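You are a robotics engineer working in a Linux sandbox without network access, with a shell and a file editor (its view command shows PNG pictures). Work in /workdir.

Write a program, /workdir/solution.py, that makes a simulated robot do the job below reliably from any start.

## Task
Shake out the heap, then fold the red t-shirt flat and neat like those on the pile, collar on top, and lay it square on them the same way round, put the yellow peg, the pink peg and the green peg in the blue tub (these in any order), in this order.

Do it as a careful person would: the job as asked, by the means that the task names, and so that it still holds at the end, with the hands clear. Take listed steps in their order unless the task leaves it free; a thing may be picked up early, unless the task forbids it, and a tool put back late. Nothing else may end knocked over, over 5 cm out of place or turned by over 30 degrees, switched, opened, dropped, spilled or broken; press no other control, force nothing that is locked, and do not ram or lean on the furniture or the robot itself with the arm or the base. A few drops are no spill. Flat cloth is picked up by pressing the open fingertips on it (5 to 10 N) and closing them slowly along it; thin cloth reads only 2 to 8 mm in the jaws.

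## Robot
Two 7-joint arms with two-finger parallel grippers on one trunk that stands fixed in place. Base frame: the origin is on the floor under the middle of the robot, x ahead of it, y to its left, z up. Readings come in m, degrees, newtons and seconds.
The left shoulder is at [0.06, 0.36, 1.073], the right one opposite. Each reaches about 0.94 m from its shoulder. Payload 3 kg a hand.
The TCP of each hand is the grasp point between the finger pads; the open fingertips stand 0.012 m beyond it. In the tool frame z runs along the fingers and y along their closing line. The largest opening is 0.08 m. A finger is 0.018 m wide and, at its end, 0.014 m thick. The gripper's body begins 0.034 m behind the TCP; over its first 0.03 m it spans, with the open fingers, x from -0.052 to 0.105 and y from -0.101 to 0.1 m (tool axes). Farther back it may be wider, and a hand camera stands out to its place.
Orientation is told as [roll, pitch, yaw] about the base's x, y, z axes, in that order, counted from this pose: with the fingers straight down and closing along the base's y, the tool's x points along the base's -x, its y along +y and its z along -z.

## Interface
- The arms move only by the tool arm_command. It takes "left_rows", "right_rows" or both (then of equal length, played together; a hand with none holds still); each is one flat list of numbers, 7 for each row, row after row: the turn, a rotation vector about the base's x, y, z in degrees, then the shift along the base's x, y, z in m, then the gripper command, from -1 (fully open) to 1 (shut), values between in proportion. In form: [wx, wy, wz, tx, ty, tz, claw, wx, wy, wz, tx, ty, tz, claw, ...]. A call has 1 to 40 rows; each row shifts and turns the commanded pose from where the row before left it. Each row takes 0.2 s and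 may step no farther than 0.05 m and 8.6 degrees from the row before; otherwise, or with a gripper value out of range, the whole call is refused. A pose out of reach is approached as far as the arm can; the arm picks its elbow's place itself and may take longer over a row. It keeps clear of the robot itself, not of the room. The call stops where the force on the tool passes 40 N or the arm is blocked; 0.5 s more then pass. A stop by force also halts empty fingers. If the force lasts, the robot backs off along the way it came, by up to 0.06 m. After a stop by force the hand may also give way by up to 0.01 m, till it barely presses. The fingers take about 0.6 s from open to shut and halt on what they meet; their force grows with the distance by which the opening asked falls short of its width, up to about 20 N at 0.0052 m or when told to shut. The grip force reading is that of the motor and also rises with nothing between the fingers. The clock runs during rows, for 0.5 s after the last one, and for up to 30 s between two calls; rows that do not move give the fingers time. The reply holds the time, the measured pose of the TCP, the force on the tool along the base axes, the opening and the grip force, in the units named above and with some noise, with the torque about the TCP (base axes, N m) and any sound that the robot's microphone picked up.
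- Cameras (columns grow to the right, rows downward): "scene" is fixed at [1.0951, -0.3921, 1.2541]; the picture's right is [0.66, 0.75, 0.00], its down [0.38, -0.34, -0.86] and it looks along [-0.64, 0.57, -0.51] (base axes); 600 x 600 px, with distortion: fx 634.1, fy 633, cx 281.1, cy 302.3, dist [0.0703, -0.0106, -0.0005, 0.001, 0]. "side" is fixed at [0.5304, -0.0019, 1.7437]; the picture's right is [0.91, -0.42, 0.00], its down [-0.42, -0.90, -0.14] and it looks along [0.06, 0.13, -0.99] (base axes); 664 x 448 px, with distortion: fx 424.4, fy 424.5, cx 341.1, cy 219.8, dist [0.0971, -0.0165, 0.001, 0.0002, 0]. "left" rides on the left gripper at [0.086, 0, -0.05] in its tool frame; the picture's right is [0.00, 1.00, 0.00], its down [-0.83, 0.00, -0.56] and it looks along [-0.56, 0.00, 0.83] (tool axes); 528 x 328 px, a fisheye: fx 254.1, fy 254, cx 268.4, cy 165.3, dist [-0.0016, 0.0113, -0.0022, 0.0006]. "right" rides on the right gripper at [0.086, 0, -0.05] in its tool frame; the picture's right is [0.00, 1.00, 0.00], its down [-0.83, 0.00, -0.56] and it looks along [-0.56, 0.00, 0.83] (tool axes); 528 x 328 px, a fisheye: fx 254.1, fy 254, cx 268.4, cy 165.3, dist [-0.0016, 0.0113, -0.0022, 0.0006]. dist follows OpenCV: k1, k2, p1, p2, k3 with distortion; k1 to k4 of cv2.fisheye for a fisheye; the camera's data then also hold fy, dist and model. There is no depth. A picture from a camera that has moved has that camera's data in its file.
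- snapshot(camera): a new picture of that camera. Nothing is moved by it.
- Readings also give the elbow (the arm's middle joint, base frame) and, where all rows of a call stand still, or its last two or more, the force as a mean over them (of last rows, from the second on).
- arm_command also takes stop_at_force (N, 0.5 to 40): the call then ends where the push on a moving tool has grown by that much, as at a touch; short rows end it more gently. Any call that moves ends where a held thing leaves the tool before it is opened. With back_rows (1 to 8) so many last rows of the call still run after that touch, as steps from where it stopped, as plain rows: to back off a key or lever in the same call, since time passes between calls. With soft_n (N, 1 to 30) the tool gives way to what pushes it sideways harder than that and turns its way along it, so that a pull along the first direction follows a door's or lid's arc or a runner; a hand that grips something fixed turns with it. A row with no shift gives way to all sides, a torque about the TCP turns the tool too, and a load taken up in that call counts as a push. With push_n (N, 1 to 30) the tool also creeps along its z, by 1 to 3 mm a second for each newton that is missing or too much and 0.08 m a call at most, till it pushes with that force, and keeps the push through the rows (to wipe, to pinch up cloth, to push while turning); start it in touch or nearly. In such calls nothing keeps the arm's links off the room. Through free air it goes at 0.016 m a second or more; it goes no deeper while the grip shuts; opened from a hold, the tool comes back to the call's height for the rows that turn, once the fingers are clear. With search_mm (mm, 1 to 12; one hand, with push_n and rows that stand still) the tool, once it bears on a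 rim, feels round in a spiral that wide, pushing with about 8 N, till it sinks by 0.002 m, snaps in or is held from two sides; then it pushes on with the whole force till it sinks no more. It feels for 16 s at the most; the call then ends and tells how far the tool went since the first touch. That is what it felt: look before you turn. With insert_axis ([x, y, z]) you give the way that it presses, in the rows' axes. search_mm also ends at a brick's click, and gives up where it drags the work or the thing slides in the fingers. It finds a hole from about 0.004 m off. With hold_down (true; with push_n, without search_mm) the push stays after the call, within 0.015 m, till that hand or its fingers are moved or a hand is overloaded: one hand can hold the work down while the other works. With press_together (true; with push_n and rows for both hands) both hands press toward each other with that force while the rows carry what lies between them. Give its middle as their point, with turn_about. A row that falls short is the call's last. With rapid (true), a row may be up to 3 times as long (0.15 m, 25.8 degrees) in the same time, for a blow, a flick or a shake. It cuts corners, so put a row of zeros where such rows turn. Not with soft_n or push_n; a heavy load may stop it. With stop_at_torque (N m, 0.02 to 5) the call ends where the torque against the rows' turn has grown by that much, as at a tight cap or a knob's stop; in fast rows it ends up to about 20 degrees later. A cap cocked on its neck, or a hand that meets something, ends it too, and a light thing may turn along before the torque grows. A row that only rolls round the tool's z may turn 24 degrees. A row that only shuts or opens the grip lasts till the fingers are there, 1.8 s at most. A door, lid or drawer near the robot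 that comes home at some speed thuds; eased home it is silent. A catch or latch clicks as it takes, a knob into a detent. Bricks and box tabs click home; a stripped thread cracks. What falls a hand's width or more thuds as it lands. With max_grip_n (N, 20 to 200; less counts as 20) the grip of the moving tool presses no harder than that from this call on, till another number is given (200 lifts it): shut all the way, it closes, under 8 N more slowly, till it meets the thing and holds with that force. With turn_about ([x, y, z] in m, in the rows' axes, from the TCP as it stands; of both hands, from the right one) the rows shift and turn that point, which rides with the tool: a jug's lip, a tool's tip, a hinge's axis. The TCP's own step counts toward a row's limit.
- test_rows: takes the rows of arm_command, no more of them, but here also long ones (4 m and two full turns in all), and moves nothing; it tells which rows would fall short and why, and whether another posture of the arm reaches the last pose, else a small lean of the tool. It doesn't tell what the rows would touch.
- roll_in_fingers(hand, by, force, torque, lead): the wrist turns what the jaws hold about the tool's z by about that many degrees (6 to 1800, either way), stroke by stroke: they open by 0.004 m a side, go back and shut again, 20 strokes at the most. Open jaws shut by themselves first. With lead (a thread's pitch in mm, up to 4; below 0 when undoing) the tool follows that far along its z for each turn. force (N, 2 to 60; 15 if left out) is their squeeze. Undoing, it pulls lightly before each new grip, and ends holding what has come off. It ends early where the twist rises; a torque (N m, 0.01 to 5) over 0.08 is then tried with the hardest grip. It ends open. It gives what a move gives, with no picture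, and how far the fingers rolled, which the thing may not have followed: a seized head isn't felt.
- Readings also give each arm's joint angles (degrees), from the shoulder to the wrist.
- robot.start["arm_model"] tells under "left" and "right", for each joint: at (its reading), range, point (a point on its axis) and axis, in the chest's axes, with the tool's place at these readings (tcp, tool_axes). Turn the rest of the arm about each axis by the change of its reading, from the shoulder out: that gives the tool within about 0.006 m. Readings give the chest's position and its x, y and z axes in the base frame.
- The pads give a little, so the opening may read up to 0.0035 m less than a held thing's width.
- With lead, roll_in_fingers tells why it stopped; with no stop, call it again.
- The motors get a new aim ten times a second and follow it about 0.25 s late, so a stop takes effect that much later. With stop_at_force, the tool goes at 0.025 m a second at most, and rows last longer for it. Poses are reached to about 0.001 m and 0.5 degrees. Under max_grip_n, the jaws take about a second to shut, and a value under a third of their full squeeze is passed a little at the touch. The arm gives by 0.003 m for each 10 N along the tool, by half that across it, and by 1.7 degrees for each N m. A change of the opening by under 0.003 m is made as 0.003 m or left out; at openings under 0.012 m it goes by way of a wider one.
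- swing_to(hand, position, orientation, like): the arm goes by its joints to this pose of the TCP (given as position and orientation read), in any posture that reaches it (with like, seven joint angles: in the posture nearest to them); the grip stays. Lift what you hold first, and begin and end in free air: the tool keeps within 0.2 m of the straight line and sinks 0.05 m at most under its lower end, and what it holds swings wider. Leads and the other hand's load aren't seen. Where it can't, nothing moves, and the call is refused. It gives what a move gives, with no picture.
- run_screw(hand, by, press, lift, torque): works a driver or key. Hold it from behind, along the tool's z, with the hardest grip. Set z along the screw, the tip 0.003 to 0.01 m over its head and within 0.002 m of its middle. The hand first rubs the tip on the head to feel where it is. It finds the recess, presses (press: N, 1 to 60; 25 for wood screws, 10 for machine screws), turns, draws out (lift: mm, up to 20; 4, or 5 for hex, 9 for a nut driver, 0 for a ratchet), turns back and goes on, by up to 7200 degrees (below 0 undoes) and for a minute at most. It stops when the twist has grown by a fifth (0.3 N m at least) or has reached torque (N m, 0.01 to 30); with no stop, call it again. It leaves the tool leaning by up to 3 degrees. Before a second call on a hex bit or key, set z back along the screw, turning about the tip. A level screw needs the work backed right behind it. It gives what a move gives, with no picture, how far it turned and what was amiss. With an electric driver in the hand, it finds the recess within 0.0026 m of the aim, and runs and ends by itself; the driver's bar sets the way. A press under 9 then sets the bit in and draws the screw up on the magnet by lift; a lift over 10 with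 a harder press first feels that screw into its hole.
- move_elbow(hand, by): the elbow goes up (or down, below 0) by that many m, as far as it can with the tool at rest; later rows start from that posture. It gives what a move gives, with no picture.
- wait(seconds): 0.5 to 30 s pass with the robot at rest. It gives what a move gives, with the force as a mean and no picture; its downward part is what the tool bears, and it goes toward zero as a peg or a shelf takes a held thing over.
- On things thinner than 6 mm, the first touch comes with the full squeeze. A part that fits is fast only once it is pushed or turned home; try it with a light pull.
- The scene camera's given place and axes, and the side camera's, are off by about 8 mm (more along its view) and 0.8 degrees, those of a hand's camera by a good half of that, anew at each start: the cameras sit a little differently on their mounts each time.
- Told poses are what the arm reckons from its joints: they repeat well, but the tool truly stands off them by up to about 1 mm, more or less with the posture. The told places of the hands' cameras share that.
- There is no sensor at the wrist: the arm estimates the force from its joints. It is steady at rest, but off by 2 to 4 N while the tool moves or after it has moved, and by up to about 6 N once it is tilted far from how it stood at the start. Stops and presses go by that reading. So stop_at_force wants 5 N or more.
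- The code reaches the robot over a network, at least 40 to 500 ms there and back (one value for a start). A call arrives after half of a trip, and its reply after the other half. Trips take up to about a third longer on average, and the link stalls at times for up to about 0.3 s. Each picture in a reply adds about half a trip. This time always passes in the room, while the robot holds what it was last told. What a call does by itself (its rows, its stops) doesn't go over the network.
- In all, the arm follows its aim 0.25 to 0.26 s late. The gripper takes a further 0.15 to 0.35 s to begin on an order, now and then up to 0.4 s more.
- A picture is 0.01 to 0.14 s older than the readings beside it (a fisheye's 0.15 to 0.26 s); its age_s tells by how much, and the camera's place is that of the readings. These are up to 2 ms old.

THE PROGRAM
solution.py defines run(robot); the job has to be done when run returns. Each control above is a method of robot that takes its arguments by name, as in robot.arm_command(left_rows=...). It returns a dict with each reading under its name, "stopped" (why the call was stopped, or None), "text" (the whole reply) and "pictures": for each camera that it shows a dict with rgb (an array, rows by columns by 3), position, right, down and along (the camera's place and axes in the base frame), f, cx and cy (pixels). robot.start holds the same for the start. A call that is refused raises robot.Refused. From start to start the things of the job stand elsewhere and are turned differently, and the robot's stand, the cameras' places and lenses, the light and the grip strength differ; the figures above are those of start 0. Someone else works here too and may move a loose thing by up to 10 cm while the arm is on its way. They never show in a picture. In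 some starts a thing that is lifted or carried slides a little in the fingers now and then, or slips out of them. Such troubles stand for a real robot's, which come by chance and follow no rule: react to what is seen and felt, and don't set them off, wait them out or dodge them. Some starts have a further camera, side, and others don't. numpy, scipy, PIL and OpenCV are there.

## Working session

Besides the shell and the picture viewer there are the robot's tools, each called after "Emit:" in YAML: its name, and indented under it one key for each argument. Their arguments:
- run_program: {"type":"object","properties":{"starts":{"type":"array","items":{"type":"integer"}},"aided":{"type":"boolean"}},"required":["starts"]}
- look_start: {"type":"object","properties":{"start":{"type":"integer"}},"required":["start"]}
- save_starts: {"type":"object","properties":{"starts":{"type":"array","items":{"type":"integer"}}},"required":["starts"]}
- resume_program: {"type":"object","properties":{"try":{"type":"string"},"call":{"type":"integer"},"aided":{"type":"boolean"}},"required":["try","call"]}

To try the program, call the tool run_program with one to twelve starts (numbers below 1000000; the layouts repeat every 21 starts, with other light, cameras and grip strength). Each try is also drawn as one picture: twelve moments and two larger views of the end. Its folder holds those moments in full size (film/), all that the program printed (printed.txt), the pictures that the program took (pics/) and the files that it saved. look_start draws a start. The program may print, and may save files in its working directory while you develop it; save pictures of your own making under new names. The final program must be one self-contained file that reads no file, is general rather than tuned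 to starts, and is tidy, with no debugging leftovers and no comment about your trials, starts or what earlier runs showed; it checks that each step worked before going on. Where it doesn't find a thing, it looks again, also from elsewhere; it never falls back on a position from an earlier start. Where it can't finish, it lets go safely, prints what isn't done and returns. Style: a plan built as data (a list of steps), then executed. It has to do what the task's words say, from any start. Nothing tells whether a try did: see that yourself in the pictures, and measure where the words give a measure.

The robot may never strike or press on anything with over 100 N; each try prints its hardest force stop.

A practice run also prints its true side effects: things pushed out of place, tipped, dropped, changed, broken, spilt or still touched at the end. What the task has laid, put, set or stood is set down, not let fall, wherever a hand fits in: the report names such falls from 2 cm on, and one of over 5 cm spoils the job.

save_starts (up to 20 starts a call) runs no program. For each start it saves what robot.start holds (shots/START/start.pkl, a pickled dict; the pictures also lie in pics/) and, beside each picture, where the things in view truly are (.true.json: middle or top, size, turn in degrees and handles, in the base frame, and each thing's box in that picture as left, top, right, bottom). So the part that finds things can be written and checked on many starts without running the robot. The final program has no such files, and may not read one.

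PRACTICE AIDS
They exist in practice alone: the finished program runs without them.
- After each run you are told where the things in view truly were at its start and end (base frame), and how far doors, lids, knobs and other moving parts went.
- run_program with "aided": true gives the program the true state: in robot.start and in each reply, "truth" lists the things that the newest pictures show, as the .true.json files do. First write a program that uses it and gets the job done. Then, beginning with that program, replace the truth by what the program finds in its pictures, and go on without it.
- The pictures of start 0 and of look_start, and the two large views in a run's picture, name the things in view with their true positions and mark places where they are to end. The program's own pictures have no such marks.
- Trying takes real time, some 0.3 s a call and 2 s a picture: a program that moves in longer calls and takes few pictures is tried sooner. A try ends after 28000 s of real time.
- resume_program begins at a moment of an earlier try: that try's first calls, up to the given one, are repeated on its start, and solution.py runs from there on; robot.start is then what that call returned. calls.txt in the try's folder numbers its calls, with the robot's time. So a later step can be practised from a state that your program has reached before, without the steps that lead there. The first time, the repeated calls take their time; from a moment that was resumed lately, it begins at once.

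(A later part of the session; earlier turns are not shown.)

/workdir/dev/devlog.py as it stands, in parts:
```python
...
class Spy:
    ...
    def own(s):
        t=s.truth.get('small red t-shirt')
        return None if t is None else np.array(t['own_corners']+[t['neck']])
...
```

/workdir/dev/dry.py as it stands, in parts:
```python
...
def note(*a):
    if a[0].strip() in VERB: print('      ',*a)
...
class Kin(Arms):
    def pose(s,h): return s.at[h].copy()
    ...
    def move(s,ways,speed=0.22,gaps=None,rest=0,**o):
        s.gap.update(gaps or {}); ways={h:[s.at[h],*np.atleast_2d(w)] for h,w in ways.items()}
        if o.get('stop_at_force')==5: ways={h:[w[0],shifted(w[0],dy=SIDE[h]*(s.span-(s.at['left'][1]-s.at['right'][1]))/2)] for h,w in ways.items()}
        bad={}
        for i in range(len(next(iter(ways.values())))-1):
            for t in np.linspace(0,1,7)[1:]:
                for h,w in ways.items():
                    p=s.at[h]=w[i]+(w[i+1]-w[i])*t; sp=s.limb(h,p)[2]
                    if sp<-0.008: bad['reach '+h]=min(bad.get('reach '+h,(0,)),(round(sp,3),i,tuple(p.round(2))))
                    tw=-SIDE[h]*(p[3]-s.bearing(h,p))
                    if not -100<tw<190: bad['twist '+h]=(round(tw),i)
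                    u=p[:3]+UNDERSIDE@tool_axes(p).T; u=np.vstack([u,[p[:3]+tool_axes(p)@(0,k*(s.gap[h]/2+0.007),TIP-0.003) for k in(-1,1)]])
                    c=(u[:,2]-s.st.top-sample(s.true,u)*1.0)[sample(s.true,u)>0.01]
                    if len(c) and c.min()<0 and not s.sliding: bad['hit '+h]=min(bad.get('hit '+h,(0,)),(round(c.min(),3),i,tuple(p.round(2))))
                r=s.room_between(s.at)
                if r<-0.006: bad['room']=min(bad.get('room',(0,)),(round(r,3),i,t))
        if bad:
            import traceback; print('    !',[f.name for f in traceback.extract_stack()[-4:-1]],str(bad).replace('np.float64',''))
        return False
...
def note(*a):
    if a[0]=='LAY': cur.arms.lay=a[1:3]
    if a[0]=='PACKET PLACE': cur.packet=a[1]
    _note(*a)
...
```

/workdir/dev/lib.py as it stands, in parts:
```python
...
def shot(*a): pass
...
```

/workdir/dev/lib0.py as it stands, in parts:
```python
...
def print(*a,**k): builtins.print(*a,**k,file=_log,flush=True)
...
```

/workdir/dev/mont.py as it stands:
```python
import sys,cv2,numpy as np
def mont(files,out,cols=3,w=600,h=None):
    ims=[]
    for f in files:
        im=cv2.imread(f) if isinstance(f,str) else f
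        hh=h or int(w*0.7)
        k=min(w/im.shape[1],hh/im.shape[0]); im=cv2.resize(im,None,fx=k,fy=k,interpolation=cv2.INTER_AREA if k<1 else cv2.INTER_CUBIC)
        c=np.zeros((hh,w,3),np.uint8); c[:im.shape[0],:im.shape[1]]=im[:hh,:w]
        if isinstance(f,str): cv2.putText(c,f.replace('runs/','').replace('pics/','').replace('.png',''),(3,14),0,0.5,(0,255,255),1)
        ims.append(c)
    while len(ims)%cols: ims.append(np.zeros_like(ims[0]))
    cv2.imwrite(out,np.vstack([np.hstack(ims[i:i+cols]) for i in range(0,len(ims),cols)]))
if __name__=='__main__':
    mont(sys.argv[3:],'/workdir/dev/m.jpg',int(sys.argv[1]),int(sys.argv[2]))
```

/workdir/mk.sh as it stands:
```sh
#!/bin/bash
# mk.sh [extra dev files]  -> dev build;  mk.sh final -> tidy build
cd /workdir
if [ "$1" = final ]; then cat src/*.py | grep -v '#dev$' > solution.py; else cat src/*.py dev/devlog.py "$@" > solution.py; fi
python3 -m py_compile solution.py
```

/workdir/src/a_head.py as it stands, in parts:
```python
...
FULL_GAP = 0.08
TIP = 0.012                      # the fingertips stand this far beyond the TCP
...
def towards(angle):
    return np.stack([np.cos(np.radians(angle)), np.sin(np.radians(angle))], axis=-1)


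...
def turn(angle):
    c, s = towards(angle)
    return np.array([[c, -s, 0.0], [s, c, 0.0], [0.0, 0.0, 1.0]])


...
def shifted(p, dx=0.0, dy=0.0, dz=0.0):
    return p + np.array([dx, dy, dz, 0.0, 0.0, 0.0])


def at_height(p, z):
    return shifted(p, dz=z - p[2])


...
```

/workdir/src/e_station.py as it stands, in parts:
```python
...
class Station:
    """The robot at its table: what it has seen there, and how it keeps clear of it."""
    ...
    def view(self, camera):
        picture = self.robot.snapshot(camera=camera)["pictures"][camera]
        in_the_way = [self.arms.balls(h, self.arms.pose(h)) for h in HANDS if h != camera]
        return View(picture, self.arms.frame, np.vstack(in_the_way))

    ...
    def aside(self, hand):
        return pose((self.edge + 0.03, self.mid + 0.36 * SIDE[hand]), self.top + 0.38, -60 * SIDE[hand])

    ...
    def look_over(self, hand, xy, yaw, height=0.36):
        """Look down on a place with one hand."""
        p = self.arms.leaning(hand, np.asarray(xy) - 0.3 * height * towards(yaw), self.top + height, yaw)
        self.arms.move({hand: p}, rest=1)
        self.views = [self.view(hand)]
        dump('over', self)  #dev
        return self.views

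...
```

```bash
cd /workdir; for s in 0 1 2 3 4 5 6 7 8 10 11 12; do echo == $s; grep -E '^(PILE|SLIDE|SETBACK|STEP|IGNORED)' runs/035_start$s/log.txt | sed -e "s/'truly', array//g; s/np.float64//g" | cut -c1-200; done
```

```text
== 0
STEP fetch 40.9
PILE [0.883 0.188 5.711] (([0.893, 0.19 , 0.771]), (-84.25)) (([0.897, 0.194, 0.75 ]), (-86.25))
SLIDE 180 left [  0.794   0.179   0.787 -84.289  11.94    1.194] [  0.779   0.178   0.787 -84.289  11.94    1.194] goal [0.868 0.187 5.711]
PILE [0.874 0.186 6.34 ] (([0.883, 0.189, 0.771]), (-84.25)) (([0.888, 0.193, 0.75 ]), (-86.25))
SLIDE -90 left [  0.826   0.31    0.765 -83.66    7.399 -12.258] [  0.843   0.154   0.765 -84.007   7.324 -12.303] goal [0.888 0.052 5.993]
PILE [ 0.905  0.066 18.034] (([0.916, 0.069, 0.771]), (-73.25)) (([0.915, 0.092, 0.75 ]), (-72.25))
SETBACK the pile can't be brought within reach
STEP return 96.7
SETBACK the pile is not back in its place
== 1
STEP fetch 36.8
PILE [0.843 0.218 3.991] (([0.851, 0.223, 0.771]), (-86.5)) (([0.855, 0.227, 0.75 ]), (-87.5))
SLIDE -90 left [  0.811   0.342   0.764 -86.009   6.333  -4.57 ] [   0.828    0.146    0.764 -100.048    5.036   -5.97 ] goal [  0.834   0.039 -10.048]
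PILE [ 0.837  0.033 -7.496] (([0.846, 0.039, 0.771]), (-99.5)) (([0.848, 0.035, 0.75 ]), (-100.5))
SLIDE 180 left [  0.749   0.045   0.786 -97.496  11.897  -1.565] [  0.689   0.053   0.786 -97.496  11.897  -1.565] goal [ 0.778  0.041 -7.496]
PILE [ 0.78   0.039 -9.462] (([0.789, 0.046, 0.771]), (-100.5)) (([0.795, 0.041, 0.75 ]), (-101.5))
STEP return 94.4
SLIDE 90 right [ 0.74  -0.085  0.76  80.538  3.288 19.728] [ 0.748  0.05   0.76  64.762  8.527 18.091] goal [  0.811   0.139 -25.238]
PILE [  0.811   0.119 -22.521] (([0.82 , 0.125, 0.771]), (-113.5)) (([0.824, 0.128, 0.75 ]), (-113.5))
SLIDE 90 left [   0.758    0.001    0.765 -112.521   13.203   16.177] [   0.818    0.115    0.765 -100.575    9.568   18.559] goal [  0.841   0.22  -10.575]
PILE [  0.845   0.208 -15.945] (([0.855, 0.211, 0.771]), (-106.5)) (([0.857, 0.192, 0.75 ]), (-112.5))
SLIDE 90 left [   0.81     0.084    0.765 -105.945    9.615   11.813] [   0.827    0.118    0.765 -101.946    8.768   12.455] goal [  0.848   0.222 -11.946]
PILE [  0.85    0.216 -13.392] (([0.859, 0.221, 0.771]), (-104.5)) (([0.862, 0.201, 0.75 ]), (-110.5))
== 2
STEP fetch 42.0
PILE [  0.866   0.241 -19.29 ] (([0.873, 0.237, 0.771]), (-108.0)) (([0.874, 0.238, 0.75 ]), (-110.0))
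SLIDE 180 left [   0.782    0.27     0.786 -109.29    11.326   -3.964] [   0.753    0.28     0.786 -109.29    11.326   -3.964] goal [  0.838   0.25  -19.29 ]
PILE [  0.843   0.247 -18.853] (([0.851, 0.245, 0.771]), (-108.0)) (([0.852, 0.245, 0.75 ]), (-110.0))
SLIDE -90 left [   0.86     0.375    0.764 -108.853    4.062   -6.671] [  0.781   0.135   0.764 -96.199   5.425  -5.619] goal [ 0.794  0.028 -6.199]
PILE [ 0.815  0.03  -5.711] (([0.819, 0.029, 0.771]), (-96.0)) (([0.822, 0.025, 0.75 ]), (-98.0))
SLIDE 180 left [  0.726   0.039   0.786 -95.711  11.94   -1.194] [  0.696   0.042   0.786 -95.711  11.94   -1.194] goal [ 0.785  0.033 -5.711]
PILE [ 0.788  0.032 -6.483] (([0.795, 0.03 , 0.771]), (-97.0)) (([0.799, 0.026, 0.75 ]), (-98.0))
STEP return 125.4
SLIDE 90 right [ 0.755 -0.095  0.76  83.517  2.258 19.872] [ 0.762  0.073  0.76  63.78   8.836 17.942] goal [  0.826   0.161 -26.22 ]
PILE [  0.825   0.152 -24.228] (([0.831, 0.15 , 0.771]), (-114.0)) (([0.833, 0.154, 0.75 ]), (-115.0))
SLIDE 90 left [ 0.774  0.033  0.765 65.772 13.679 15.776] [ 0.823  0.134  0.765 67.994 13.057 16.295] goal [  0.86    0.235 -22.006]
PILE [  0.86    0.232 -24.864] (([0.868, 0.227, 0.771]), (-114.0)) (([0.867, 0.219, 0.75 ]), (-121.0))
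== 3
IGNORED stopped in row 2 (right hand): the force on the tool passed its limit at 40 N (the readings are from after the stop); the commanded pose is now the measured one
IGNORED stopped in row 3 (right hand): the force on the tool passed its limit at 40 N (the readings are from after the stop); the commanded pose is now the measured one
IGNORED stopped in row 3 (right hand): the force on the tool passed its limit at 40 N (the readings are from after the stop); the commanded pose is now the measured one
STEP fetch 42.9
PILE [ 0.883  0.272 -4.764] (([0.889, 0.269, 0.771]), (-95.0)) (([0.89 , 0.266, 0.75 ]), (-97.0))
SLIDE -90 left [  0.863   0.401   0.763 -94.764   5.564  -5.481] [  0.847   0.202   0.763 -98.688   5.176  -5.849] goal [ 0.862  0.094 -8.688]
PILE [ 0.872  0.1   -7.595] (([0.876, 0.097, 0.771]), (-98.0)) (([0.877, 0.091, 0.75 ]), (-100.0))
SLIDE 180 left [  0.783   0.111   0.786 -97.595  11.895  -1.586] [  0.709   0.121   0.786 -97.595  11.895  -1.586] goal [ 0.797  0.109 -7.595]
PILE [ 0.801  0.108 -9.246] (([0.807, 0.105, 0.771]), (-99.0)) (([0.81 , 0.098, 0.75 ]), (-101.0))
SLIDE -90 left [  0.823   0.233   0.758 -99.246  -0.803  -4.935] [  0.811   0.152   0.758 -99.999  -0.868  -4.924] goal [ 0.791  0.049 -9.999]
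PILE [  0.792   0.053 -10.784] (([0.798, 0.051, 0.771]), (-101.0)) (([0.801, 0.046, 0.75 ]), (-103.0))
STEP return 127.9
SLIDE 90 right [ 0.731 -0.067  0.759 79.216  3.742 19.647] [ 0.728  0.033  0.759 61.47   9.553 17.571] goal [  0.812   0.109 -28.53 ]
PILE [  0.812   0.102 -25.408] (([0.817, 0.099, 0.771]), (-115.0)) (([0.819, 0.102, 0.75 ]), (-117.0))
SLIDE 90 left [ 0.744 -0.009  0.765 64.592 14.001 15.491] [ 0.832  0.171  0.765 70.599 12.303 16.871] goal [  0.881   0.268 -19.401]
PILE [  0.893   0.252 -28.301] (([0.899, 0.248, 0.771]), (-118.0)) (([0.891, 0.222, 0.75 ]), (-126.0))
SLIDE 90 left [ 0.829  0.139  0.765 61.699 14.765 14.765] [ 0.852  0.169  0.765 65.312 13.805 15.666] goal [  0.9     0.265 -24.688]
PILE [  0.907   0.27  -27.15 ] (([0.912, 0.267, 0.771]), (-117.0)) (([0.905, 0.242, 0.75 ]), (-124.0))
== 4
STEP fetch 46.8
PILE [ 0.869  0.268 10.305] (([0.871, 0.268, 0.771]), (-80.0)) (([0.874, 0.275, 0.75 ]), (-81.0))
SLIDE -90 left [  0.819   0.387   0.764 -79.695   6.798  -3.846] [  0.855   0.207   0.764 -88.19    6.155  -4.808] goal [0.886 0.104 1.81 ]
PILE [0.89  0.107 2.663] (([0.894, 0.108, 0.771]), (-88.0)) (([0.896, 0.11 , 0.75 ]), (-90.0))
SLIDE 180 left [  0.801   0.103   0.786 -87.337  11.987   0.558] [  0.651   0.096   0.786 -87.337  11.987   0.558] goal [0.74  0.1   2.663]
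PILE [ 0.746  0.102 -0.   ] (([0.749, 0.101, 0.771]), (-89.0)) (([0.758, 0.102, 0.75 ]), (-91.0))
STEP return 117.8
SLIDE 0 left [   0.594    0.079    0.76  -180.      35.      -0.   ] [   0.707    0.076    0.76  -177.947   34.978    1.254] goal [0.836 0.104 2.053]
SETBACK stopped in row 14 (left hand): the force on the tool passed its limit at 40 N (the readings are from after the stop); the commanded pose is now the measured one
== 5
IGNORED stopped in row 3 (right hand): the force on the tool passed its limit at 40 N (the readings are from after the stop); the commanded pose is now the measured one
IGNORED stopped in row 3 (right hand): the force on the tool passed its limit at 40 N (the readings are from after the stop); the commanded pose is now the measured one
IGNORED stopped in row 2 (right hand): the force on the tool passed its limit at 40 N (the readings are from after the stop); the commanded pose is now the measured one
STEP fetch 45.3
PILE [ 0.891  0.373 -1.79 ] (([0.891, 0.378, 0.771]), (-93.0)) (([0.892, 0.376, 0.75 ]), (-95.0))
SLIDE 180 left [  0.802   0.376   0.786 -91.79   11.994  -0.375] [  0.757   0.378   0.786 -91.79   11.994  -0.375] goal [ 0.846  0.375 -1.79 ]
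PILE [ 0.853  0.373 -1.736] (([0.852, 0.378, 0.771]), (-94.0)) (([0.855, 0.376, 0.75 ]), (-95.0))
SLIDE -90 left [  0.847   0.5     0.764 -91.736   5.846  -5.179] [   0.826    0.196    0.764 -110.672    3.849   -6.796] goal [  0.798   0.095 -20.672]
PILE [  0.808   0.093 -20.854] (([0.807, 0.096, 0.771]), (-112.0)) (([0.808, 0.097, 0.75 ]), (-113.0))
STEP return 113.3
SLIDE 90 left [   0.748   -0.023    0.765 -110.854   12.727   16.554] [   0.856    0.278    0.765 -102.399   10.155   18.245] goal [  0.893   0.38  -12.399]
SETBACK stopped in row 31 (left hand): the force on the tool passed its limit at 40 N (the readings are from after the stop); the commanded pose is now the measured one
== 6
IGNORED stopped in row 4 (right hand): the held thing left the tool; the commanded pose is now the measured one
STEP fetch 44.5
PILE [0.881 0.258 1.273] (([0.882, 0.257, 0.771]), (-88.5)) (([0.885, 0.259, 0.75 ]), (-90.5))
SLIDE 180 left [  0.792   0.256   0.787 -88.727  11.997   0.267] [  0.762   0.255   0.787 -88.727  11.997   0.267] goal [0.851 0.257 1.273]
PILE [0.857 0.259 0.   ] (([0.857, 0.258, 0.771]), (-89.5)) (([0.861, 0.258, 0.75 ]), (-90.5))
SLIDE -90 left [  0.829   0.386   0.764 -90.      6.     -5.   ] [   0.828    0.143    0.764 -100.707    4.967   -6.028] goal [  0.836   0.035 -10.707]
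PILE [  0.845   0.036 -10.539] (([0.845, 0.038, 0.771]), (-100.5)) (([0.848, 0.034, 0.75 ]), (-101.5))
SLIDE 180 left [   0.757    0.052    0.787 -100.539   11.798   -2.195] [   0.698    0.063    0.787 -100.539   11.798   -2.195] goal [  0.786   0.047 -10.539]
PILE [  0.79    0.046 -10.62 ] (([0.79 , 0.048, 0.771]), (-101.5)) (([0.797, 0.042, 0.75 ]), (-101.5))
STEP return 134.0
SLIDE 90 right [ 0.746 -0.078  0.76  79.38   3.686 19.657] [ 0.759  0.075  0.76  59.945 10.017 17.311] goal [  0.831   0.158 -30.055]
PILE [  0.819   0.168 -21.318] (([0.819, 0.168, 0.771]), (-111.5)) (([0.826, 0.169, 0.75 ]), (-112.5))
SLIDE -90 left [   0.849    0.294    0.765 -111.318    0.5    -15.223] [   0.776    0.106    0.765 -112.187    0.269  -15.229] goal [  0.752   0.001 -22.187]
PILE [  0.768   0.008 -14.036] (([0.769, 0.007, 0.771]), (-104.5)) (([0.785, 0.016, 0.75 ]), (-100.5))
SLIDE 90 right [ 0.725 -0.115  0.766 75.964 10.672 17.948] [ 0.771  0.087  0.766 59.697 15.272 14.24 ] goal [  0.836   0.174 -30.303]
PILE [  0.828   0.182 -24.864] (([0.829, 0.179, 0.771]), (-115.5)) (([0.845, 0.182, 0.75 ]), (-113.5))
SLIDE 90 left [ 0.772  0.065  0.766 65.136 13.853 15.623] [ 0.831  0.162  0.766 76.517 10.498 18.05 ] goal [  0.858   0.266 -13.483]
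PILE [  0.866   0.267 -17.199] (([0.867, 0.264, 0.771]), (-107.5)) (([0.884, 0.26 , 0.75 ]), (-107.5))
== 7
STEP fetch 45.7
PILE [ 0.874  0.338 21.318] (([0.873, 0.342, 0.771]), (-68.75)) (([0.874, 0.344, 0.75 ]), (-70.75))
SLIDE -90 left [  0.801   0.447   0.765 -68.682  10.316  -9.929] [  0.871   0.277   0.765 -76.133   8.941 -11.183] goal [ 0.924  0.181 13.867]
PILE [ 0.948  0.195 28.301] (([0.947, 0.2  , 0.771]), (-60.75)) (([0.938, 0.224, 0.75 ]), (-58.75))
SETBACK the pile can't be brought within reach
STEP return 80.4
SETBACK the pile is not back in its place
== 8
IGNORED stopped in row 14 (right hand): the force on the tool passed its limit at 40 N (the readings are from after the stop); the commanded pose is now the measured one
IGNORED stopped in row 1 (right hand): the force on the tool passed its limit at 44 N (the readings are from after the stop); the commanded pose is now the measured one
IGNORED stopped in row 1 (right hand): the force on the tool passed its limit at 44 N (the readings are from after the stop); the commanded pose is now the measured one
IGNORED stopped in row 3 (right hand): the force on the tool passed its limit at 40 N (the readings are from after the stop); the commanded pose is now the measured one
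IGNORED stopped in row 2 (right hand): the force on the tool passed its limit at 40 N (the readings are from after the stop); the commanded pose is now the measured one
IGNORED stopped in row 3 (right hand): the force on the tool passed its limit at 40 N (the readings are from after the stop); the commanded pose is now the measured one
STEP fetch 41.7
PILE [  0.868   0.305 -15.945] (([0.863, 0.312, 0.771]), (-106.0)) (([0.864, 0.311, 0.75 ]), (-107.0))
SLIDE -90 left [   0.856    0.44     0.764 -105.945    4.396   -6.456] [   0.83     0.373    0.764 -101.006    4.935   -6.054] goal [  0.857   0.261 -11.006]
PILE [  0.861   0.259 -11.821] (([0.857, 0.267, 0.771]), (-102.0)) (([0.858, 0.264, 0.75 ]), (-103.0))
SLIDE -90 left [   0.852    0.39     0.764 -101.821    4.848   -6.123] [  0.816   0.221   0.764 -99.992   5.041  -5.965] goal [ 0.833  0.112 -9.992]
PILE [  0.839   0.108 -10.539] (([0.836, 0.117, 0.771]), (-101.0)) (([0.836, 0.111, 0.75 ]), (-102.0))
SLIDE 180 left [   0.751    0.125    0.786 -100.539   11.798   -2.195] [   0.662    0.141    0.786 -100.539   11.798   -2.195] goal [  0.75    0.125 -10.539]
PILE [  0.758   0.119 -11.821] (([0.755, 0.129, 0.771]), (-103.0)) (([0.759, 0.124, 0.75 ]), (-104.0))
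STEP return 122.5
SLIDE 0 left [   0.605    0.131    0.76  -191.821   34.258   -7.17 ] [   0.67     0.117    0.76  -191.821   34.258   -7.17 ] goal [  0.802   0.11  -11.821]
PILE [  0.798   0.111 -12.804] (([0.794, 0.119, 0.771]), (-103.0)) (([0.792, 0.116, 0.75 ]), (-104.0))
SLIDE 90 left [   0.744   -0.009    0.765 -102.804   10.283   18.173] [   0.798    0.224    0.765 -115.994   14.158   15.347] goal [  0.868   0.309 -25.994]
PILE [  0.879   0.283 -34.778] (([0.874, 0.29 , 0.771]), (-125.0)) (([0.858, 0.268, 0.75 ]), (-132.0))
SLIDE 90 left [ 0.83   0.158  0.766 55.222 19.188 17.112] [ 0.862  0.185  0.766 61.009 17.365 18.959] goal [  0.887   0.296 -28.991]
PILE [  0.9     0.305 -32.574] (([0.896, 0.314, 0.771]), (-123.0)) (([0.882, 0.293, 0.75 ]), (-131.0))
== 10
IGNORED stopped in row 14 (right hand): the force on the tool passed its limit at 40 N (the readings are from after the stop); the commanded pose is now the measured one
IGNORED stopped in row 3 (right hand): the force on the tool passed its limit at 46 N (the readings are from after the stop); the commanded pose is now the measured one
IGNORED stopped in row 2 (right hand): the force on the tool passed its limit at 40 N (the readings are from after the stop); the commanded pose is now the measured one
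IGNORED stopped in row 2 (right hand): the force on the tool passed its limit at 40 N (the readings are from after the stop); the commanded pose is now the measured one
STEP fetch 42.0
PILE [0.882 0.336 2.603] (([0.88 , 0.336, 0.771]), (-86.75)) (([0.884, 0.339, 0.75 ]), (-88.75))
SLIDE -90 left [  0.845   0.461   0.764 -87.397   6.221  -4.722] [  0.855   0.231   0.764 -92.195   5.804  -5.226] goal [ 0.883  0.126 -2.195]
PILE [0.894 0.127 0.   ] (([0.89 , 0.13 , 0.771]), (-92.75)) (([0.892, 0.129, 0.75 ]), (-93.75))
SLIDE 180 left [  0.804   0.127   0.786 -90.     12.     -0.   ] [  0.684   0.127   0.786 -90.     12.     -0.   ] goal [0.774 0.127 0.   ]
PILE [ 0.778  0.125 -2.203] (([0.775, 0.127, 0.771]), (-93.75)) (([0.782, 0.125, 0.75 ]), (-94.75))
SLIDE -90 left [  0.817   0.251   0.758 -92.203  -0.192  -4.996] [   0.826    0.192    0.758 -100.173   -0.883   -4.921] goal [  0.774   0.096 -10.173]
PILE [  0.772   0.097 -11.041] (([0.77 , 0.099, 0.771]), (-101.75)) (([0.776, 0.095, 0.75 ]), (-102.75))
STEP return 121.8
SLIDE 0 left [   0.622    0.122    0.76  -191.041   34.352   -6.703] [   0.673    0.109    0.76  -189.946   34.474   -6.045] goal [ 0.802  0.091 -9.946]
SETBACK stopped in row 8 (left hand): the force on the tool passed its limit at 40 N (the readings are from after the stop); the commanded pose is now the measured one
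== 11
STEP fetch 45.0
PILE [ 0.85   0.209 -6.483] (([0.847, 0.214, 0.771]), (-96.75)) (([0.848, 0.209, 0.75 ]), (-97.75))
SLIDE -90 left [  0.849   0.337   0.764 -96.483   5.397  -5.645] [   0.832    0.166    0.764 -100.073    5.033   -5.972] goal [  0.828   0.061 -10.073]
PILE [  0.834   0.061 -10.305] (([0.832, 0.066, 0.771]), (-100.75)) (([0.833, 0.062, 0.75 ]), (-101.75))
SLIDE 180 left [   0.746    0.077    0.787 -100.305   11.806   -2.147] [   0.702    0.085    0.787 -100.305   11.806   -2.147] goal [  0.79    0.069 -10.305]
PILE [  0.796   0.066 -11.31 ] (([0.795, 0.07 , 0.771]), (-101.75)) (([0.797, 0.066, 0.75 ]), (-102.75))
STEP return 109.2
SLIDE 90 right [ 0.726 -0.052  0.76  78.69   3.922 19.612] [ 0.722  0.012  0.76  67.939  7.512 18.536] goal [  0.805   0.095 -22.061]
PILE [  0.804   0.087 -19.231] (([0.802, 0.09 , 0.771]), (-108.75)) (([0.804, 0.091, 0.75 ]), (-109.75))
SLIDE 90 left [   0.742   -0.029    0.766 -109.231   12.253   16.908] [   0.793    0.121    0.766 -111.159   12.815   16.486] goal [  0.85    0.214 -21.159]
PILE [  0.856   0.194 -26.565] (([0.853, 0.197, 0.771]), (-115.75)) (([0.847, 0.181, 0.75 ]), (-122.75))
SLIDE 90 left [ 0.802  0.077  0.765 63.435 11.628  9.839] [ 0.826  0.107  0.765 67.893 10.828 10.713] goal [  0.862   0.207 -22.107]
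PILE [  0.864   0.219 -17.199] (([0.862, 0.223, 0.771]), (-106.75)) (([0.86 , 0.206, 0.75 ]), (-113.75))
== 12
STEP fetch 39.4
PILE [0.845 0.217 7.125] (([0.842, 0.219, 0.771]), (-83.75)) (([0.845, 0.224, 0.75 ]), (-85.75))
SLIDE -90 left [  0.809   0.34    0.763 -82.875   6.574  -4.217] [   0.839    0.159    0.763 -100.229    5.017   -5.986] goal [  0.84    0.053 -10.229]
PILE [  0.844   0.057 -11.31 ] (([0.843, 0.056, 0.771]), (-100.75)) (([0.844, 0.051, 0.75 ]), (-101.75))
SLIDE 180 left [   0.756    0.074    0.786 -101.31    11.767   -2.353] [   0.697    0.086    0.786 -101.31    11.767   -2.353] goal [  0.785   0.068 -11.31 ]
PILE [  0.792   0.065 -11.821] (([0.791, 0.065, 0.771]), (-100.75)) (([0.795, 0.06 , 0.75 ]), (-102.75))
STEP return 96.8
SLIDE 90 right [ 0.747 -0.058  0.759 78.179  4.097 19.576] [ 0.755  0.044  0.759 67.183  7.756 18.435] goal [  0.814   0.136 -22.817]
PILE [  0.811   0.129 -19.654] (([0.809, 0.13 , 0.771]), (-109.75)) (([0.812, 0.131, 0.75 ]), (-110.75))
SLIDE 90 left [   0.751    0.012    0.765 -109.654   12.377   16.817] [  0.8     0.112   0.765 -97.905   8.694  18.985] goal [ 0.832  0.216 -7.905]
PILE [ 0.835  0.204 -9.462] (([0.834, 0.205, 0.771]), (-100.75)) (([0.837, 0.188, 0.75 ]), (-107.75))
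SLIDE 90 left [  0.802   0.08    0.764 -99.462   8.22   12.823] [  0.812   0.115   0.764 -96.915   7.642  13.176] goal [ 0.837  0.219 -6.915]
PILE [ 0.836  0.224 -3.468] (([0.834, 0.226, 0.771]), (-94.75)) (([0.839, 0.206, 0.75 ]), (-101.75))
```

```bash
cd /workdir; for s in 4 5 10; do echo == $s; tail -5 runs/035_start$s/log.txt | cut -c1-200; done; echo; sed -n 14,26p runs/035_start8/log.txt | cut -c1-150; ls runs/035_start4/film | head -30; ls dev; python3 dev/mont.py 3 500 runs/035_start{4,5,10}/v*_end.jpg
```

```text
== 4
  #48 t=137.0 w=312  L[0.689 0.075 0.864][  -1   35 -179]F[ 0.4 -2.5 -0.1] 80.0mm 0.0N  
  #49 t=141.9 w=315  L[0.547 0.281 1.121][  0   0 -60]F[ 0.6 -2.   0.4] 80.0mm 0.0N  
  #50 t=143.0 w=316  R[ 0.677 -0.279  1.169][ 0  0 90]F[-0.6  0.7  0.3] 80.0mm 0.0N  
  #51 t=144.1 w=316  R[ 0.677 -0.279  1.169][ 0  0 90]F[-0.5  0.7  0.3] 80.0mm 0.1N  
  #52 t=146.1 w=317  R[ 0.547 -0.439  1.12 ][ 0  0 60]F[ 0.2 -0.2 -0.1] 80.0mm 0.1N  
== 5
  #50 t=134.5 w=320  R[ 0.682 -0.226  1.17 ][ 0  0 90]F[ 0.7  0.5 -0.5] 80.0mm 0.0N  
  #51 t=136.4 w=322  R[ 0.551 -0.387  1.12 ][ 0  0 60]F[-0.2  2.1  1.1] 80.0mm 0.1N  
  #52 t=137.4 w=323  L[0.826 0.173 0.772][   7   20 -104]F[0.8 0.3 1.9] 80.0mm 0.1N  
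  #53 t=139.1 w=324  L[0.826 0.173 0.871][   7   20 -104]F[1.6 0.6 0. ] 80.0mm 0.0N  
  #54 t=141.9 w=325  L[0.552 0.335 1.121][  0   0 -60]F[ 1.2  0.1 -0.1] 80.0mm 0.1N  
== 10
  #57 t=137.3 w=338  R[ 0.676 -0.196  1.171][ 0  0 90]F[-1.5 -1.7 -2.5] 80.1mm 0.1N  
  #58 t=139.6 w=340  R[ 0.546 -0.354  1.121][ 0  0 60]F[-1.2 -2.2 -3.4] 80.1mm 0.0N  
  #59 t=140.4 w=340  L[0.664 0.109 0.762][  0  35 169]F[-0.1 -1.9 -1.2] 80.1mm 0.1N  
  #60 t=141.8 w=341  L[0.664 0.11  0.862][  0  35 169]F[-0.4 -1.2 -0.2] 80.1mm 0.1N  
  #61 t=146.6 w=344  L[0.548 0.364 1.12 ][  0   0 -60]F[ 0.  -2.4 -1.8] 80.1mm 0.0N  

  #12 t=23.7 w=38 {'stop_at_force': 6} R[ 0.697 -0.005  0.76 ][0 0 7]F[-0.4  0.6  1.9] 60.1mm 0.2N stopped in row 6 (right hand): the force on the too
  #13 t=27.1 w=63 {'push_n': 7} R[ 0.696 -0.005  0.759][0 0 7]F[1.4 0.9 5.9] 8.9mm 30.8N  
  #14 t=30.1 w=98  R[ 0.695 -0.006  1.085][-6 -3 90]F[ 0.1  0.5 -1.1] 8.2mm 27.8N  
  #15 t=33.6 w=134  R[ 0.69  -0.487  1.183][-12   3  90]F[-1.4  4.7 -2.4] 8.2mm 27.4N stopped in row 14 (right hand): the force on the tool passed its
IGNORED stopped in row 14 (right hand): the force on the tool passed its limit at 40 N (the readings are from after the stop); the commanded pose is n
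  #16 t=34.6 w=143  R[ 0.691 -0.489  1.18 ][-12   4  89]F[-1.5  7.2 -1.5] 8.2mm 27.8N stopped in row 1 (right hand): the force on the tool passed its 
IGNORED stopped in row 1 (right hand): the force on the tool passed its limit at 44 N (the readings are from after the stop); the commanded pose is no
  #17 t=35.6 w=153  R[ 0.692 -0.49   1.179][-12   5  89]F[-1.2  6.6 -2.5] 8.2mm 27.5N stopped in row 1 (right hand): the force on the tool passed its 
IGNORED stopped in row 1 (right hand): the force on the tool passed its limit at 44 N (the readings are from after the stop); the commanded pose is no
  #18 t=36.7 w=166  R[ 0.693 -0.49   1.137][-10   5  90]F[-1.   9.3 -2.6] 8.2mm 27.3N stopped in row 3 (right hand): the force on the tool passed its 
IGNORED stopped in row 3 (right hand): the force on the tool passed its limit at 40 N (the readings are from after the stop); the commanded pose is no
  #19 t=37.8 w=176  R[ 0.694 -0.49   1.12 ][-9  5 90]F[ 0.1  4.8 -4.4] 8.2mm 27.7N stopped in row 2 (right hand): the force on the tool passed its lim
IGNORED stopped in row 2 (right hand): the force on the tool passed its limit at 40 N (the readings are from after the stop); the commanded pose is no
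00_0s.png
01_14s.png
02_26s.png
03_35s.png
04_47s.png
05_65s.png
06_78s.png
07_101s.png
08_113s.png
09_120s.png
10_142s.png
11_147s.png
after.py
devlog.py
dry.py
dryp.py
e1.py
e10.py
e11.py
e12.py
e13.py
e14.py
e15.py
e16.py
e17.py
e18.py
e19.py
e2.py
e20.py
e3.py
e4.py
e5.py
e6.py
e7.py
e8.py
e9.py
f1.py
fake.py
fake2.py
few.py
fold.py
job6.py
kin.py
lib.py
lib0.py
m.jpg
m1.jpg
m_scene_a.jpg
m_scene_b.jpg
m_side_a.jpg
m_side_b.jpg
mont.py
pile.py
pile2.py
pp.py
show.sh
strip.py
sub.py
sv.py
t_bask.py
t_chart.py
t_chart2.py
t_edge.py
t_fit.py
t_gap.py
t_lay.py
t_lie.py
t_parts.py
t_peg.py
t_pile.py
t_plan.py
t_pv.py
t_spine.py
three.py
tp.sh
truth.pkl
two.py
```

```bash
cd /workdir; for s in 4 5 10; do echo == $s; grep -B4 '^SETBACK' runs/035_start$s/log.txt | cut -c1-170; done; cat dev/pile.py | head -60; grep -l "push_n" dev/*.py
```

```text
== 4
SERIES 7772 [  0.866   0.265 -11.225] 0.05242496632205474 0.048282526160092876
SLIDE 0 left [   0.594    0.079    0.76  -180.      35.      -0.   ] [   0.707    0.076    0.76  -177.947   34.978    1.254] goal [0.836 0.104 2.053]
  #45 t=130.6 w=304  L[0.593 0.079 0.76 ][   0   35 -180]F[ 0.5 -0.6  3.4] 80.0mm 0.1N  
  #46 t=134.3 w=309  L[0.689 0.076 0.764][  -1   35 -179]F[-1.9 -0.8  0.5] 80.0mm 0.1N stopped in row 14 (left hand): the force on the tool passed its limit at 40 N (the 
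SETBACK stopped in row 14 (left hand): the force on the tool passed its limit at 40 N (the readings are from after the stop); the commanded pose is now the measured one
== 5
SERIES 17767 [  0.893   0.38  -12.399] 0.02111914898384628 0.02122072348452612
SLIDE 90 left [   0.748   -0.023    0.765 -110.854   12.727   16.554] [   0.856    0.278    0.765 -102.399   10.155   18.245] goal [  0.893   0.38  -12.399]
  #47 t=125.5 w=312  L[ 0.748 -0.024  0.765][   6   20 -110]F[0.7 0.6 1.8] 80.0mm 0.0N  
  #48 t=132.4 w=319  L[0.826 0.175 0.772][   7   20 -104]F[0.3 1.  4.2] 79.9mm 0.2N stopped in row 31 (left hand): the force on the tool passed its limit at 40 N (the rea
SETBACK stopped in row 31 (left hand): the force on the tool passed its limit at 40 N (the readings are from after the stop); the commanded pose is now the measured one
== 10
SERIES 16323 [  0.877   0.335 -10.993] 0.05209956136593026 0.020073884894703246
SLIDE 0 left [   0.622    0.122    0.76  -191.041   34.352   -6.703] [   0.673    0.109    0.76  -189.946   34.474   -6.045] goal [ 0.802  0.091 -9.946]
  #54 t=133.7 w=335  L[0.622 0.117 0.76 ][  0  35 169]F[-1.1 -0.2 -0.9] 80.1mm 0.1N  
  #55 t=135.7 w=337  L[0.663 0.109 0.762][  0  35 169]F[-1.1  0.1  0.1] 80.1mm 0.0N stopped in row 8 (left hand): the force on the tool passed its limit at 40 N (the read
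SETBACK stopped in row 8 (left hand): the force on the tool passed its limit at 40 N (the readings are from after the stop); the commanded pose is now the measured one

def find_pile(j, views):
    m = largest(opened(common_part(views, 0.778, lambda v: v.colour('green')), 0.02))
    (c, s, a) = cv2.minAreaRect(outline(m).astype(np.float32) * 1000)
    if s[0] < s[1]: s, a = s[::-1], a + 90
    note('pile', np.array(c) / 1000, np.array(s) / 1000, wrap(a, 0, 180))
    return np.array(c) / 1000, wrap(a, 0, 180)

def pile_look(j, c, tag):
    arms = j.arms
    arms.move({'left': arms.leaning('left', (c[0] - 0.06, c[1]), 1.1, 0)}, gaps={'left': FULL_GAP}, rest=1)
    v = [j.view('left')]; m = shirt_map(v, 0.795)
    note(tag, ' area ', area(m), 'own', j.robot.own().round(3).tolist())
    dump(tag, v, 0.795, mask=m, marks=j.robot.own()[:, :2])
dev/e15.py
dev/e19.py
dev/e20.py
dev/e6.py
dev/job6.py
dev/pile2.py
dev/three.py
```

View /workdir/dev/m.jpg

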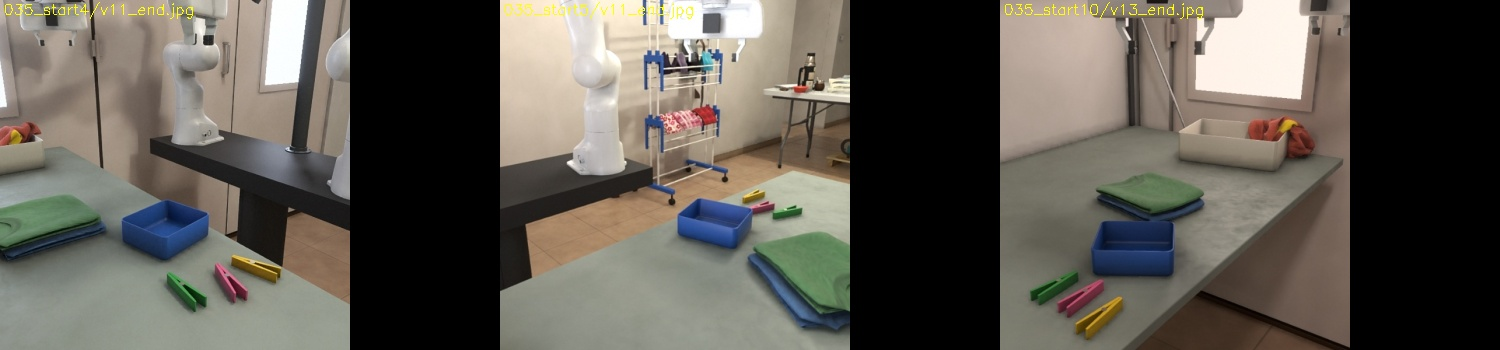

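```bash
cd /workdir; for f in e19 e20 pile2; do echo "### $f"; cat dev/$f.py | cut -c1-200 | head -50; done; tail -5 runs/026_start19/calls.txt | cut -c1-200; sed -n 85,95p runs/026_start19/calls.txt | cut -c1-150
```

```text
### e19

def spine_pinch2(j, centre, facing, w, z, splay, gap, push, roll=0):
    ps = {}
    for h in HANDS:
        n = towards(facing + 90) * SIDE[h]
        ps[h] = pose(centre + n * w / 2, z + TIP, facing - 90 * SIDE[h], -n * splay[h] + towards(facing) * roll)
    arms = j.arms; note('spine', [arms.reaches(h, ps[h]) for h in HANDS], arms.room_between(ps))
    wide = {h: at_height(p, z + 0.2) + np.r_[towards(facing + 90) * SIDE[h] * 0.03 - (0.04, 0), 0, 0, 0, 0] for h, p in ps.items()}
    arms.move({h: [wide[h], at_height(p, z + 0.08), at_height(p, z + 0.04), at_height(p, z + 0.03)] for h, p in ps.items()},
              gaps={h: gap for h in ps}, speed=(0.24, 0.2, 0.2, 0.06))
    arms.jaws({h: 0.0 for h in ps}, wait_rows=5, push_n=push)

def run(robot):
    robot = Spy(robot); j = Job(robot); arms = j.arms; T = 0.74
    try:
        j.mid = -0.01
        c, s, a = np.array([0.687, -0.038]), (0.436, 0.187), 65.15
        spine = c + towards(a) * (s[0] / 2 - 0.217); w = 0.095
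        spine_pinch2(j, spine, a, w, T, {'left': 20, 'right': 16}, gap=0.07, push=11)
        j.pairs(abreast(j, spine, a, w, T + 0.12, splay=18), abreast(j, spine, a - 10, w, T + 0.28, splay=18), abreast(j, (0.70, -0.1), 0, w, T + 0.28, splay=18), speed=0.12)
        shot(j, '0_hang')
        length = 0.21; sp = np.array([0.55, -0.13])
        pts = [(length + 0.02, length + 0.05), (length + 0.02, length + 0.015), (length * 0.55, length * 0.55 + 0.015), (0.045, 0.06), (0.012, 0.03)]
        j.pairs(*[abreast(j, sp + towards(0) * d, 0, w, T + h, splay=18) for d, h in pts], speed=[0.15] + [0.1] * 4)
        let_go(j)
        mask = j.look(tag='packet'); note(rect(mask, 0)); shot(j, '2_on')
    except Exception as e:
        note('TROUBLE', traceback.format_exc()); print(e)
### e20

def run(robot):
    robot = Spy(robot); j = Job(robot); arms = j.arms; T = 0.74
    try:
        j.mid = -0.01; h = 'left'
        arms.move({'right': j.aside('right')})
        p = pose((0.528 + 0.022, -0.132), T + TIP, -90, (3, 0))
        arms.move({h: [at_height(p, T + 0.15), at_height(p, T + 0.05), at_height(p, T + 0.03)]}, gaps={h: 0.065}, speed=(0.24, 0.2, 0.06))
        arms.jaws({h: 0.0}, wait_rows=5, push_n=11)
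        P = lambda d, z: pose((0.55 + d, -0.132), T + z, -90)
        arms.move({h: [P(0.04, 0.12), P(0.14, 0.27)]}, speed=0.12, rest=3)
        shot(j, '0_hang')
        length = 0.2
        pts = [(length + 0.02, length + 0.05), (length + 0.02, length + 0.015), (length * 0.55, length * 0.55 + 0.015), (0.05, 0.06), (0.02, 0.03)]
        arms.move({h: [P(*q) for q in pts]}, speed=[0.15] + [0.1] * 4)
        arms.jaws({h: 0.04}); arms.move({h: shifted(arms.pose(h), dz=0.1)})
        mask = j.look(tag='packet'); note(rect(mask, 0)); shot(j, '2_on')
    except Exception as e:
        note('TROUBLE', traceback.format_exc()); print(e)
### pile2

PILE = np.array([0.229, 0.189]); PILE_H = 0.042

def over(j, xy, tag):
    arms = j.arms
    arms.move({'left': arms.leaning('left', np.asarray(xy) - (0.11, 0), j.table + 0.38, 0)}, gaps={'left': FULL_GAP}, rest=1)
    v = j.view('left'); cv2.imwrite(f'v9{tag}.jpg', v.picture['rgb'][..., ::-1])
    note(tag, [(k[7:11], t.get('centre'), t.get('yaw') + 90) for k, t in j.robot.truth.items() if 'folded' in k], j.robot.truth['blue tub']['centre'])
    return v

def pile_pose(j, xy, tag):
    v = over(j, xy, tag)
    m = largest(opened(common_part([v], j.table + 0.036, lambda v: v.colour('green')), 0.02))
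    c, s, a = rect(m, 0); c = c + towards(a) * 0.008; note('pile', c, s, a)
    return np.r_[c, a]

def against(j, hand, at, side, offset, lean, flip, back=0.0):
    """side: inward normal relative to the pile's heading"""
    n = at[2] + side; u, t = towards(n), towards(n + 90)
    depth = PILE[0 if side == 0 else 1] / 2 + 0.009 + 0.012 * np.sin(np.radians(lean)) + back
    xy = at[:2] - u * depth + t * offset
    yaw = wrap(n + 180 * flip, j.arms.bearing(hand, xy) - SIDE[hand] * 45)
    roll = 5 * np.sign(t @ towards(j.arms.bearing(hand, xy))) * (side != 0)
    return pose(xy, j.table + 0.006 + TIP + 0.009 * np.sin(np.radians(lean)) + 0.054 * abs(np.sin(np.radians(roll))), yaw, u * lean + t * roll)

def shove(j, start, goal, side, lean):
    arms = j.arms; way = goal[:2] - start[:2]
    mean = (start + goal) / 2; u, t = towards(mean[2] + side), towards(mean[2] + side + 90)
    ideal = -PILE[0 if side == 0 else 1] / 2 * (way @ t) / (way @ u) - 0.012 * (goal[2] - start[2]) / 57.3 / np.linalg.norm(way)
    found = []
    for hand in HANDS:
        for flip in (0, 1):
            for offset in np.arange(-0.06, 0.061, 0.005):
                path = [against(j, hand, start, side, offset, lean, flip, 0.02)] + [against(j, hand, start + (goal - start) * k, side, offset, lean, flip) for k in np.linspace(0, 1, 5)]
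                if all(arms.reaches(hand, p) for p in path):
                    found.append((abs(offset - ideal) + 0.002 * (hand == 'right'), hand, offset, path))
    miss, hand, offset, path = min(found, key=lambda f: f[0]); note('shove', hand, start, goal, 'ideal', round(ideal, 3), 'offset', round(offset, 3))
    o = OTHER[hand]
    if hand == 'right': arms.move({'left': j.aside('left')})
    arms.move({hand: [shifted(path[0], dx=-0.03, dz=0.14), shifted(path[0], dz=0.07), path[0]]}, speed=(0.22, 0.2, 0.1), gaps={hand: FULL_GAP})
    end = path[-1] - np.r_[0.02 * towards(goal[2] + side), 0, 0, 0, 0]
    arms.move({hand: path[1:] + [end, shifted(end, dx=-0.02, dz=0.12)]}, speed=[0.05] * 6 + [0.15])
    if hand == 'right': arms.move({'right': j.aside('right')})

def pull(j, at, way):
    arms = j.arms; u = towards(at[2])
    p = pose(at[:2] - u * (PILE[0] / 2 - 0.022), j.table + PILE_H + TIP - 0.008, at[2] - 90, u * 12)
    arms.move({'left': [shifted(p, dz=0.08), shifted(p, dz=0.002)]}, speed=(0.2, 0.1))
    arms.move({'left': [arms.pose('left')]}, rest=6, push_n=10)
    arms.move({'left': [shifted(arms.pose('left'), *way / 0.85)]}, speed=0.015, push_n=10)
88 250.5 s arm_command
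89 253.8 s arm_command
90 257.8 s arm_command
91 258.1 s snapshot
92 258.7 s snapshot
85 242.0 s arm_command
86 247.4 s arm_command
87 248.9 s arm_command
88 250.5 s arm_command
89 253.8 s arm_command
90 257.8 s arm_command
91 258.1 s snapshot
92 258.7 s snapshot
```

```bash
cd /workdir && cat > dev/e21.py <<'EOF'
def rel(st,tag):
    st.view('scene'); st.view('left')
    T=st.robot.truth; g=T['folded green t-shirt']; b=T['folded blue t-shirt']; r=T['small red t-shirt']
    R=turn(g['yaw']+90)
    note(tag,'green',g['centre'],g['yaw']+90,'blue-green',(np.array(b['centre'])-g['centre'])@R,b['yaw']-g['yaw'],'red',(np.array(r['centre'])-g['centre'])@R,r.get('size'),((st.robot.own()-g['centre'])@R).round(3).tolist())
    return np.array([*g['centre'][:2],g['yaw']+90])
def run(robot):
    robot=Spy(robot); st=Station(robot); arms=st.arms; st.edge=0.519; st.lane=np.array([-0.27,0.25])
    try:
        arms.move({'right':st.aside('right')})
        st.look_over('left',(0.765,0.11),0.0); at=rel(st,'before'); shot(st,'before')
        def P(at): return pose(at[:2]-0.045*towards(at[2]),0.74+0.06+TIP,at[2])
        p=P(at)
        arms.move({'left':[shifted(p,dz=0.08),shifted(p,dz=0.02)]},speed=(0.2,0.08),gaps={'left':FULL_GAP})
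        arms.move({'left':shifted(p,dz=-0.02)},speed=0.012,stop_at_force=6)
        arms.move({'left':arms.pose('left')},rest=4,push_n=10)
        z=arms.pose('left')[2]
        arms.move({'left':[at_height(P(np.array([0.84,0.15,-5.0])),z)]},speed=0.03,push_n=10); rel(st,'mid')
        z=arms.pose('left')[2]
        arms.move({'left':[at_height(P(np.array([0.869,0.388,5.7])),z)]},speed=0.035,push_n=10); rel(st,'end')
        arms.move({'left':shifted(arms.pose('left'),dz=0.1)})
        st.look_over('left',(0.869,0.388),0.0); rel(st,'after'); shot(st,'after')
    except Trouble as e: print('TROUBLE',e); note('SETBACK',e)
EOF
./mk.sh dev/e21.py
```

```text
(no output)
```

Emit:
resume_program:
  try: "026_start19"
  call: 92
  aided: true

```text
start 19: the program ran to its end; ended at 293 s after 21 calls; force stops 1, the hardest at 40 N; side effects: tee pile was pushed out of place; picture: runs/036_start19/film.png
truly, at the start (base frame, m): small red t-shirt middle [0.767, -0.01, 0.772], its own corners (two of the hem, then the upper outer ends) [[0.846, -0.005, 0.741], [0.774, -0.014, 0.741], [0.718, 0.089, 0.741], [0.822, -0.086, 0.741]], the middle of its top edge [0.683, 0.013, 0.745], 20% lying open; yellow peg middle [0.58, 0.504, 0.749], turned -101.0 degrees; peg tub top [0.645, 0.342, 0.744], turned -96.0 degrees; pink peg middle [0.63, 0.505, 0.749], turned -95.0 degrees; green peg middle [0.687, 0.482, 0.749], turned -74.0 degrees; blue tub middle [0.645, 0.342, 0.765], turned -96.0 degrees
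truly, at the end (base frame, m): small red t-shirt middle [0.847, 0.286, 0.765], its own corners (two of the hem, then the upper outer ends) [[0.944, 0.294, 0.753], [0.893, 0.175, 0.787], [0.892, 0.319, 0.761], [0.919, 0.31, 0.766]], the middle of its top edge [0.961, 0.279, 0.762], 21% lying open; yellow peg middle [0.58, 0.504, 0.749], turned -101.0 degrees; peg tub top [0.645, 0.342, 0.744], turned -96.0 degrees; pink peg middle [0.63, 0.505, 0.749], turned -95.0 degrees; green peg middle [0.687, 0.482, 0.749], turned -74.0 degrees; blue tub middle [0.645, 0.342, 0.765], turned -96.0 degrees; folded green t-shirt middle [0.767, 0.122, 0.771], turned -99.0 degrees; folded blue t-shirt middle [0.773, 0.114, 0.75], turned -101.0 degrees; washing basket middle [0.809, -0.416, 0.785], turned 8.0 degrees
```

```bash
cd /workdir; r=$(ls -d runs/036*); cut -c1-330 $r/log.txt; ls $r
```

```text
  #1 t=260.5 w=853  R[ 0.549 -0.37   1.12 ][ 0  0 60]F[-0.5  0.7  0.9] 80.0mm 0.0N  
  #2 t=261.7 w=853  L[0.657 0.111 1.101][0 0 0]F[ 0.2 -0.9  0.2] 80.0mm 0.1N  
DUMP v01_over call 3 
before green [0.765, 0.111, 0.771] -9.0 blue-green [ 0.008 -0.005 -0.021] -2.0 red [-0.005  0.001  0.022] None [[0.087, 0.038, 0.019], [0.088, -0.076, 0.019], [0.032, 0.016, 0.022], [0.059, 0.015, 0.019], [0.106, -0.0, 0.012]]
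  #7 t=266.9 w=859  L[0.72  0.117 0.832][ 0  0 -9]F[-0.3 -0.5  0.1] 80.0mm 0.0N  
  #8 t=270.8 w=875 {'stop_at_force': 6} L[0.721 0.118 0.804][ 0  0 -9]F[-0.1 -0.5  2.5] 80.0mm 0.0N stopped in row 15 (left hand): the force on the tool changed by as much as was asked; the commanded pose now lies on the 
  #9 t=272.8 w=886 {'push_n': 10} L[0.721 0.118 0.802][ 0  0 -9]F[-1.8  0.   9.8] 80.0mm 0.1N  
  #10 t=276.4 w=916 {'push_n': 10} L[0.794 0.151 0.801][ 0  0 -5]F[-4.6 -3.7  9.3] 80.0mm 0.0N  
mid green [0.766, 0.112, 0.771] -9.0 blue-green [ 0.007 -0.006 -0.021] -2.0 red [0.047 0.035 0.016] None [[0.131, 0.063, -0.003], [0.123, -0.054, 0.01], [0.08, 0.048, 0.023], [0.108, 0.045, 0.018], [0.133, 0.029, -0.022]]
  #13 t=285.2 w=992 {'push_n': 10} L[0.827 0.383 0.76 ][-1  0  6]F[-1.7 -4.5  9. ] 80.0mm 0.0N  
end green [0.767, 0.122, 0.771] -9.0 blue-green [ 0.007 -0.007 -0.021] -2.0 red [ 0.053  0.176 -0.007] None [[0.148, 0.199, -0.018], [0.116, 0.072, 0.016], [0.092, 0.215, -0.013], [0.119, 0.211, -0.006], [0.165, 0.187, -0.007]]
  #16 t=287.8 w=1009  L[0.825 0.385 0.854][0 0 6]F[ 0.1 -0.7 -1.2] 80.0mm 0.1N  
  #17 t=290.2 w=1014  L[0.761 0.388 1.1  ][0 0 0]F[ 0.  -0.9 -0.9] 80.0mm 0.1N  
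DUMP v03_over call 18 
after green [0.767, 0.122, 0.771] -9.0 blue-green [ 0.007 -0.007 -0.021] -2.0 red [ 0.053  0.174 -0.006] None [[0.148, 0.198, -0.018], [0.116, 0.072, 0.016], [0.093, 0.214, -0.01], [0.121, 0.209, -0.005], [0.167, 0.185, -0.009]]
calls.txt
film
film.png
log.txt
pics
printed.txt
solution.py
v01_over.jpg
v01_over.pkl
v02_before.jpg
v03_over.jpg
v03_over.pkl
v04_after.jpg
```

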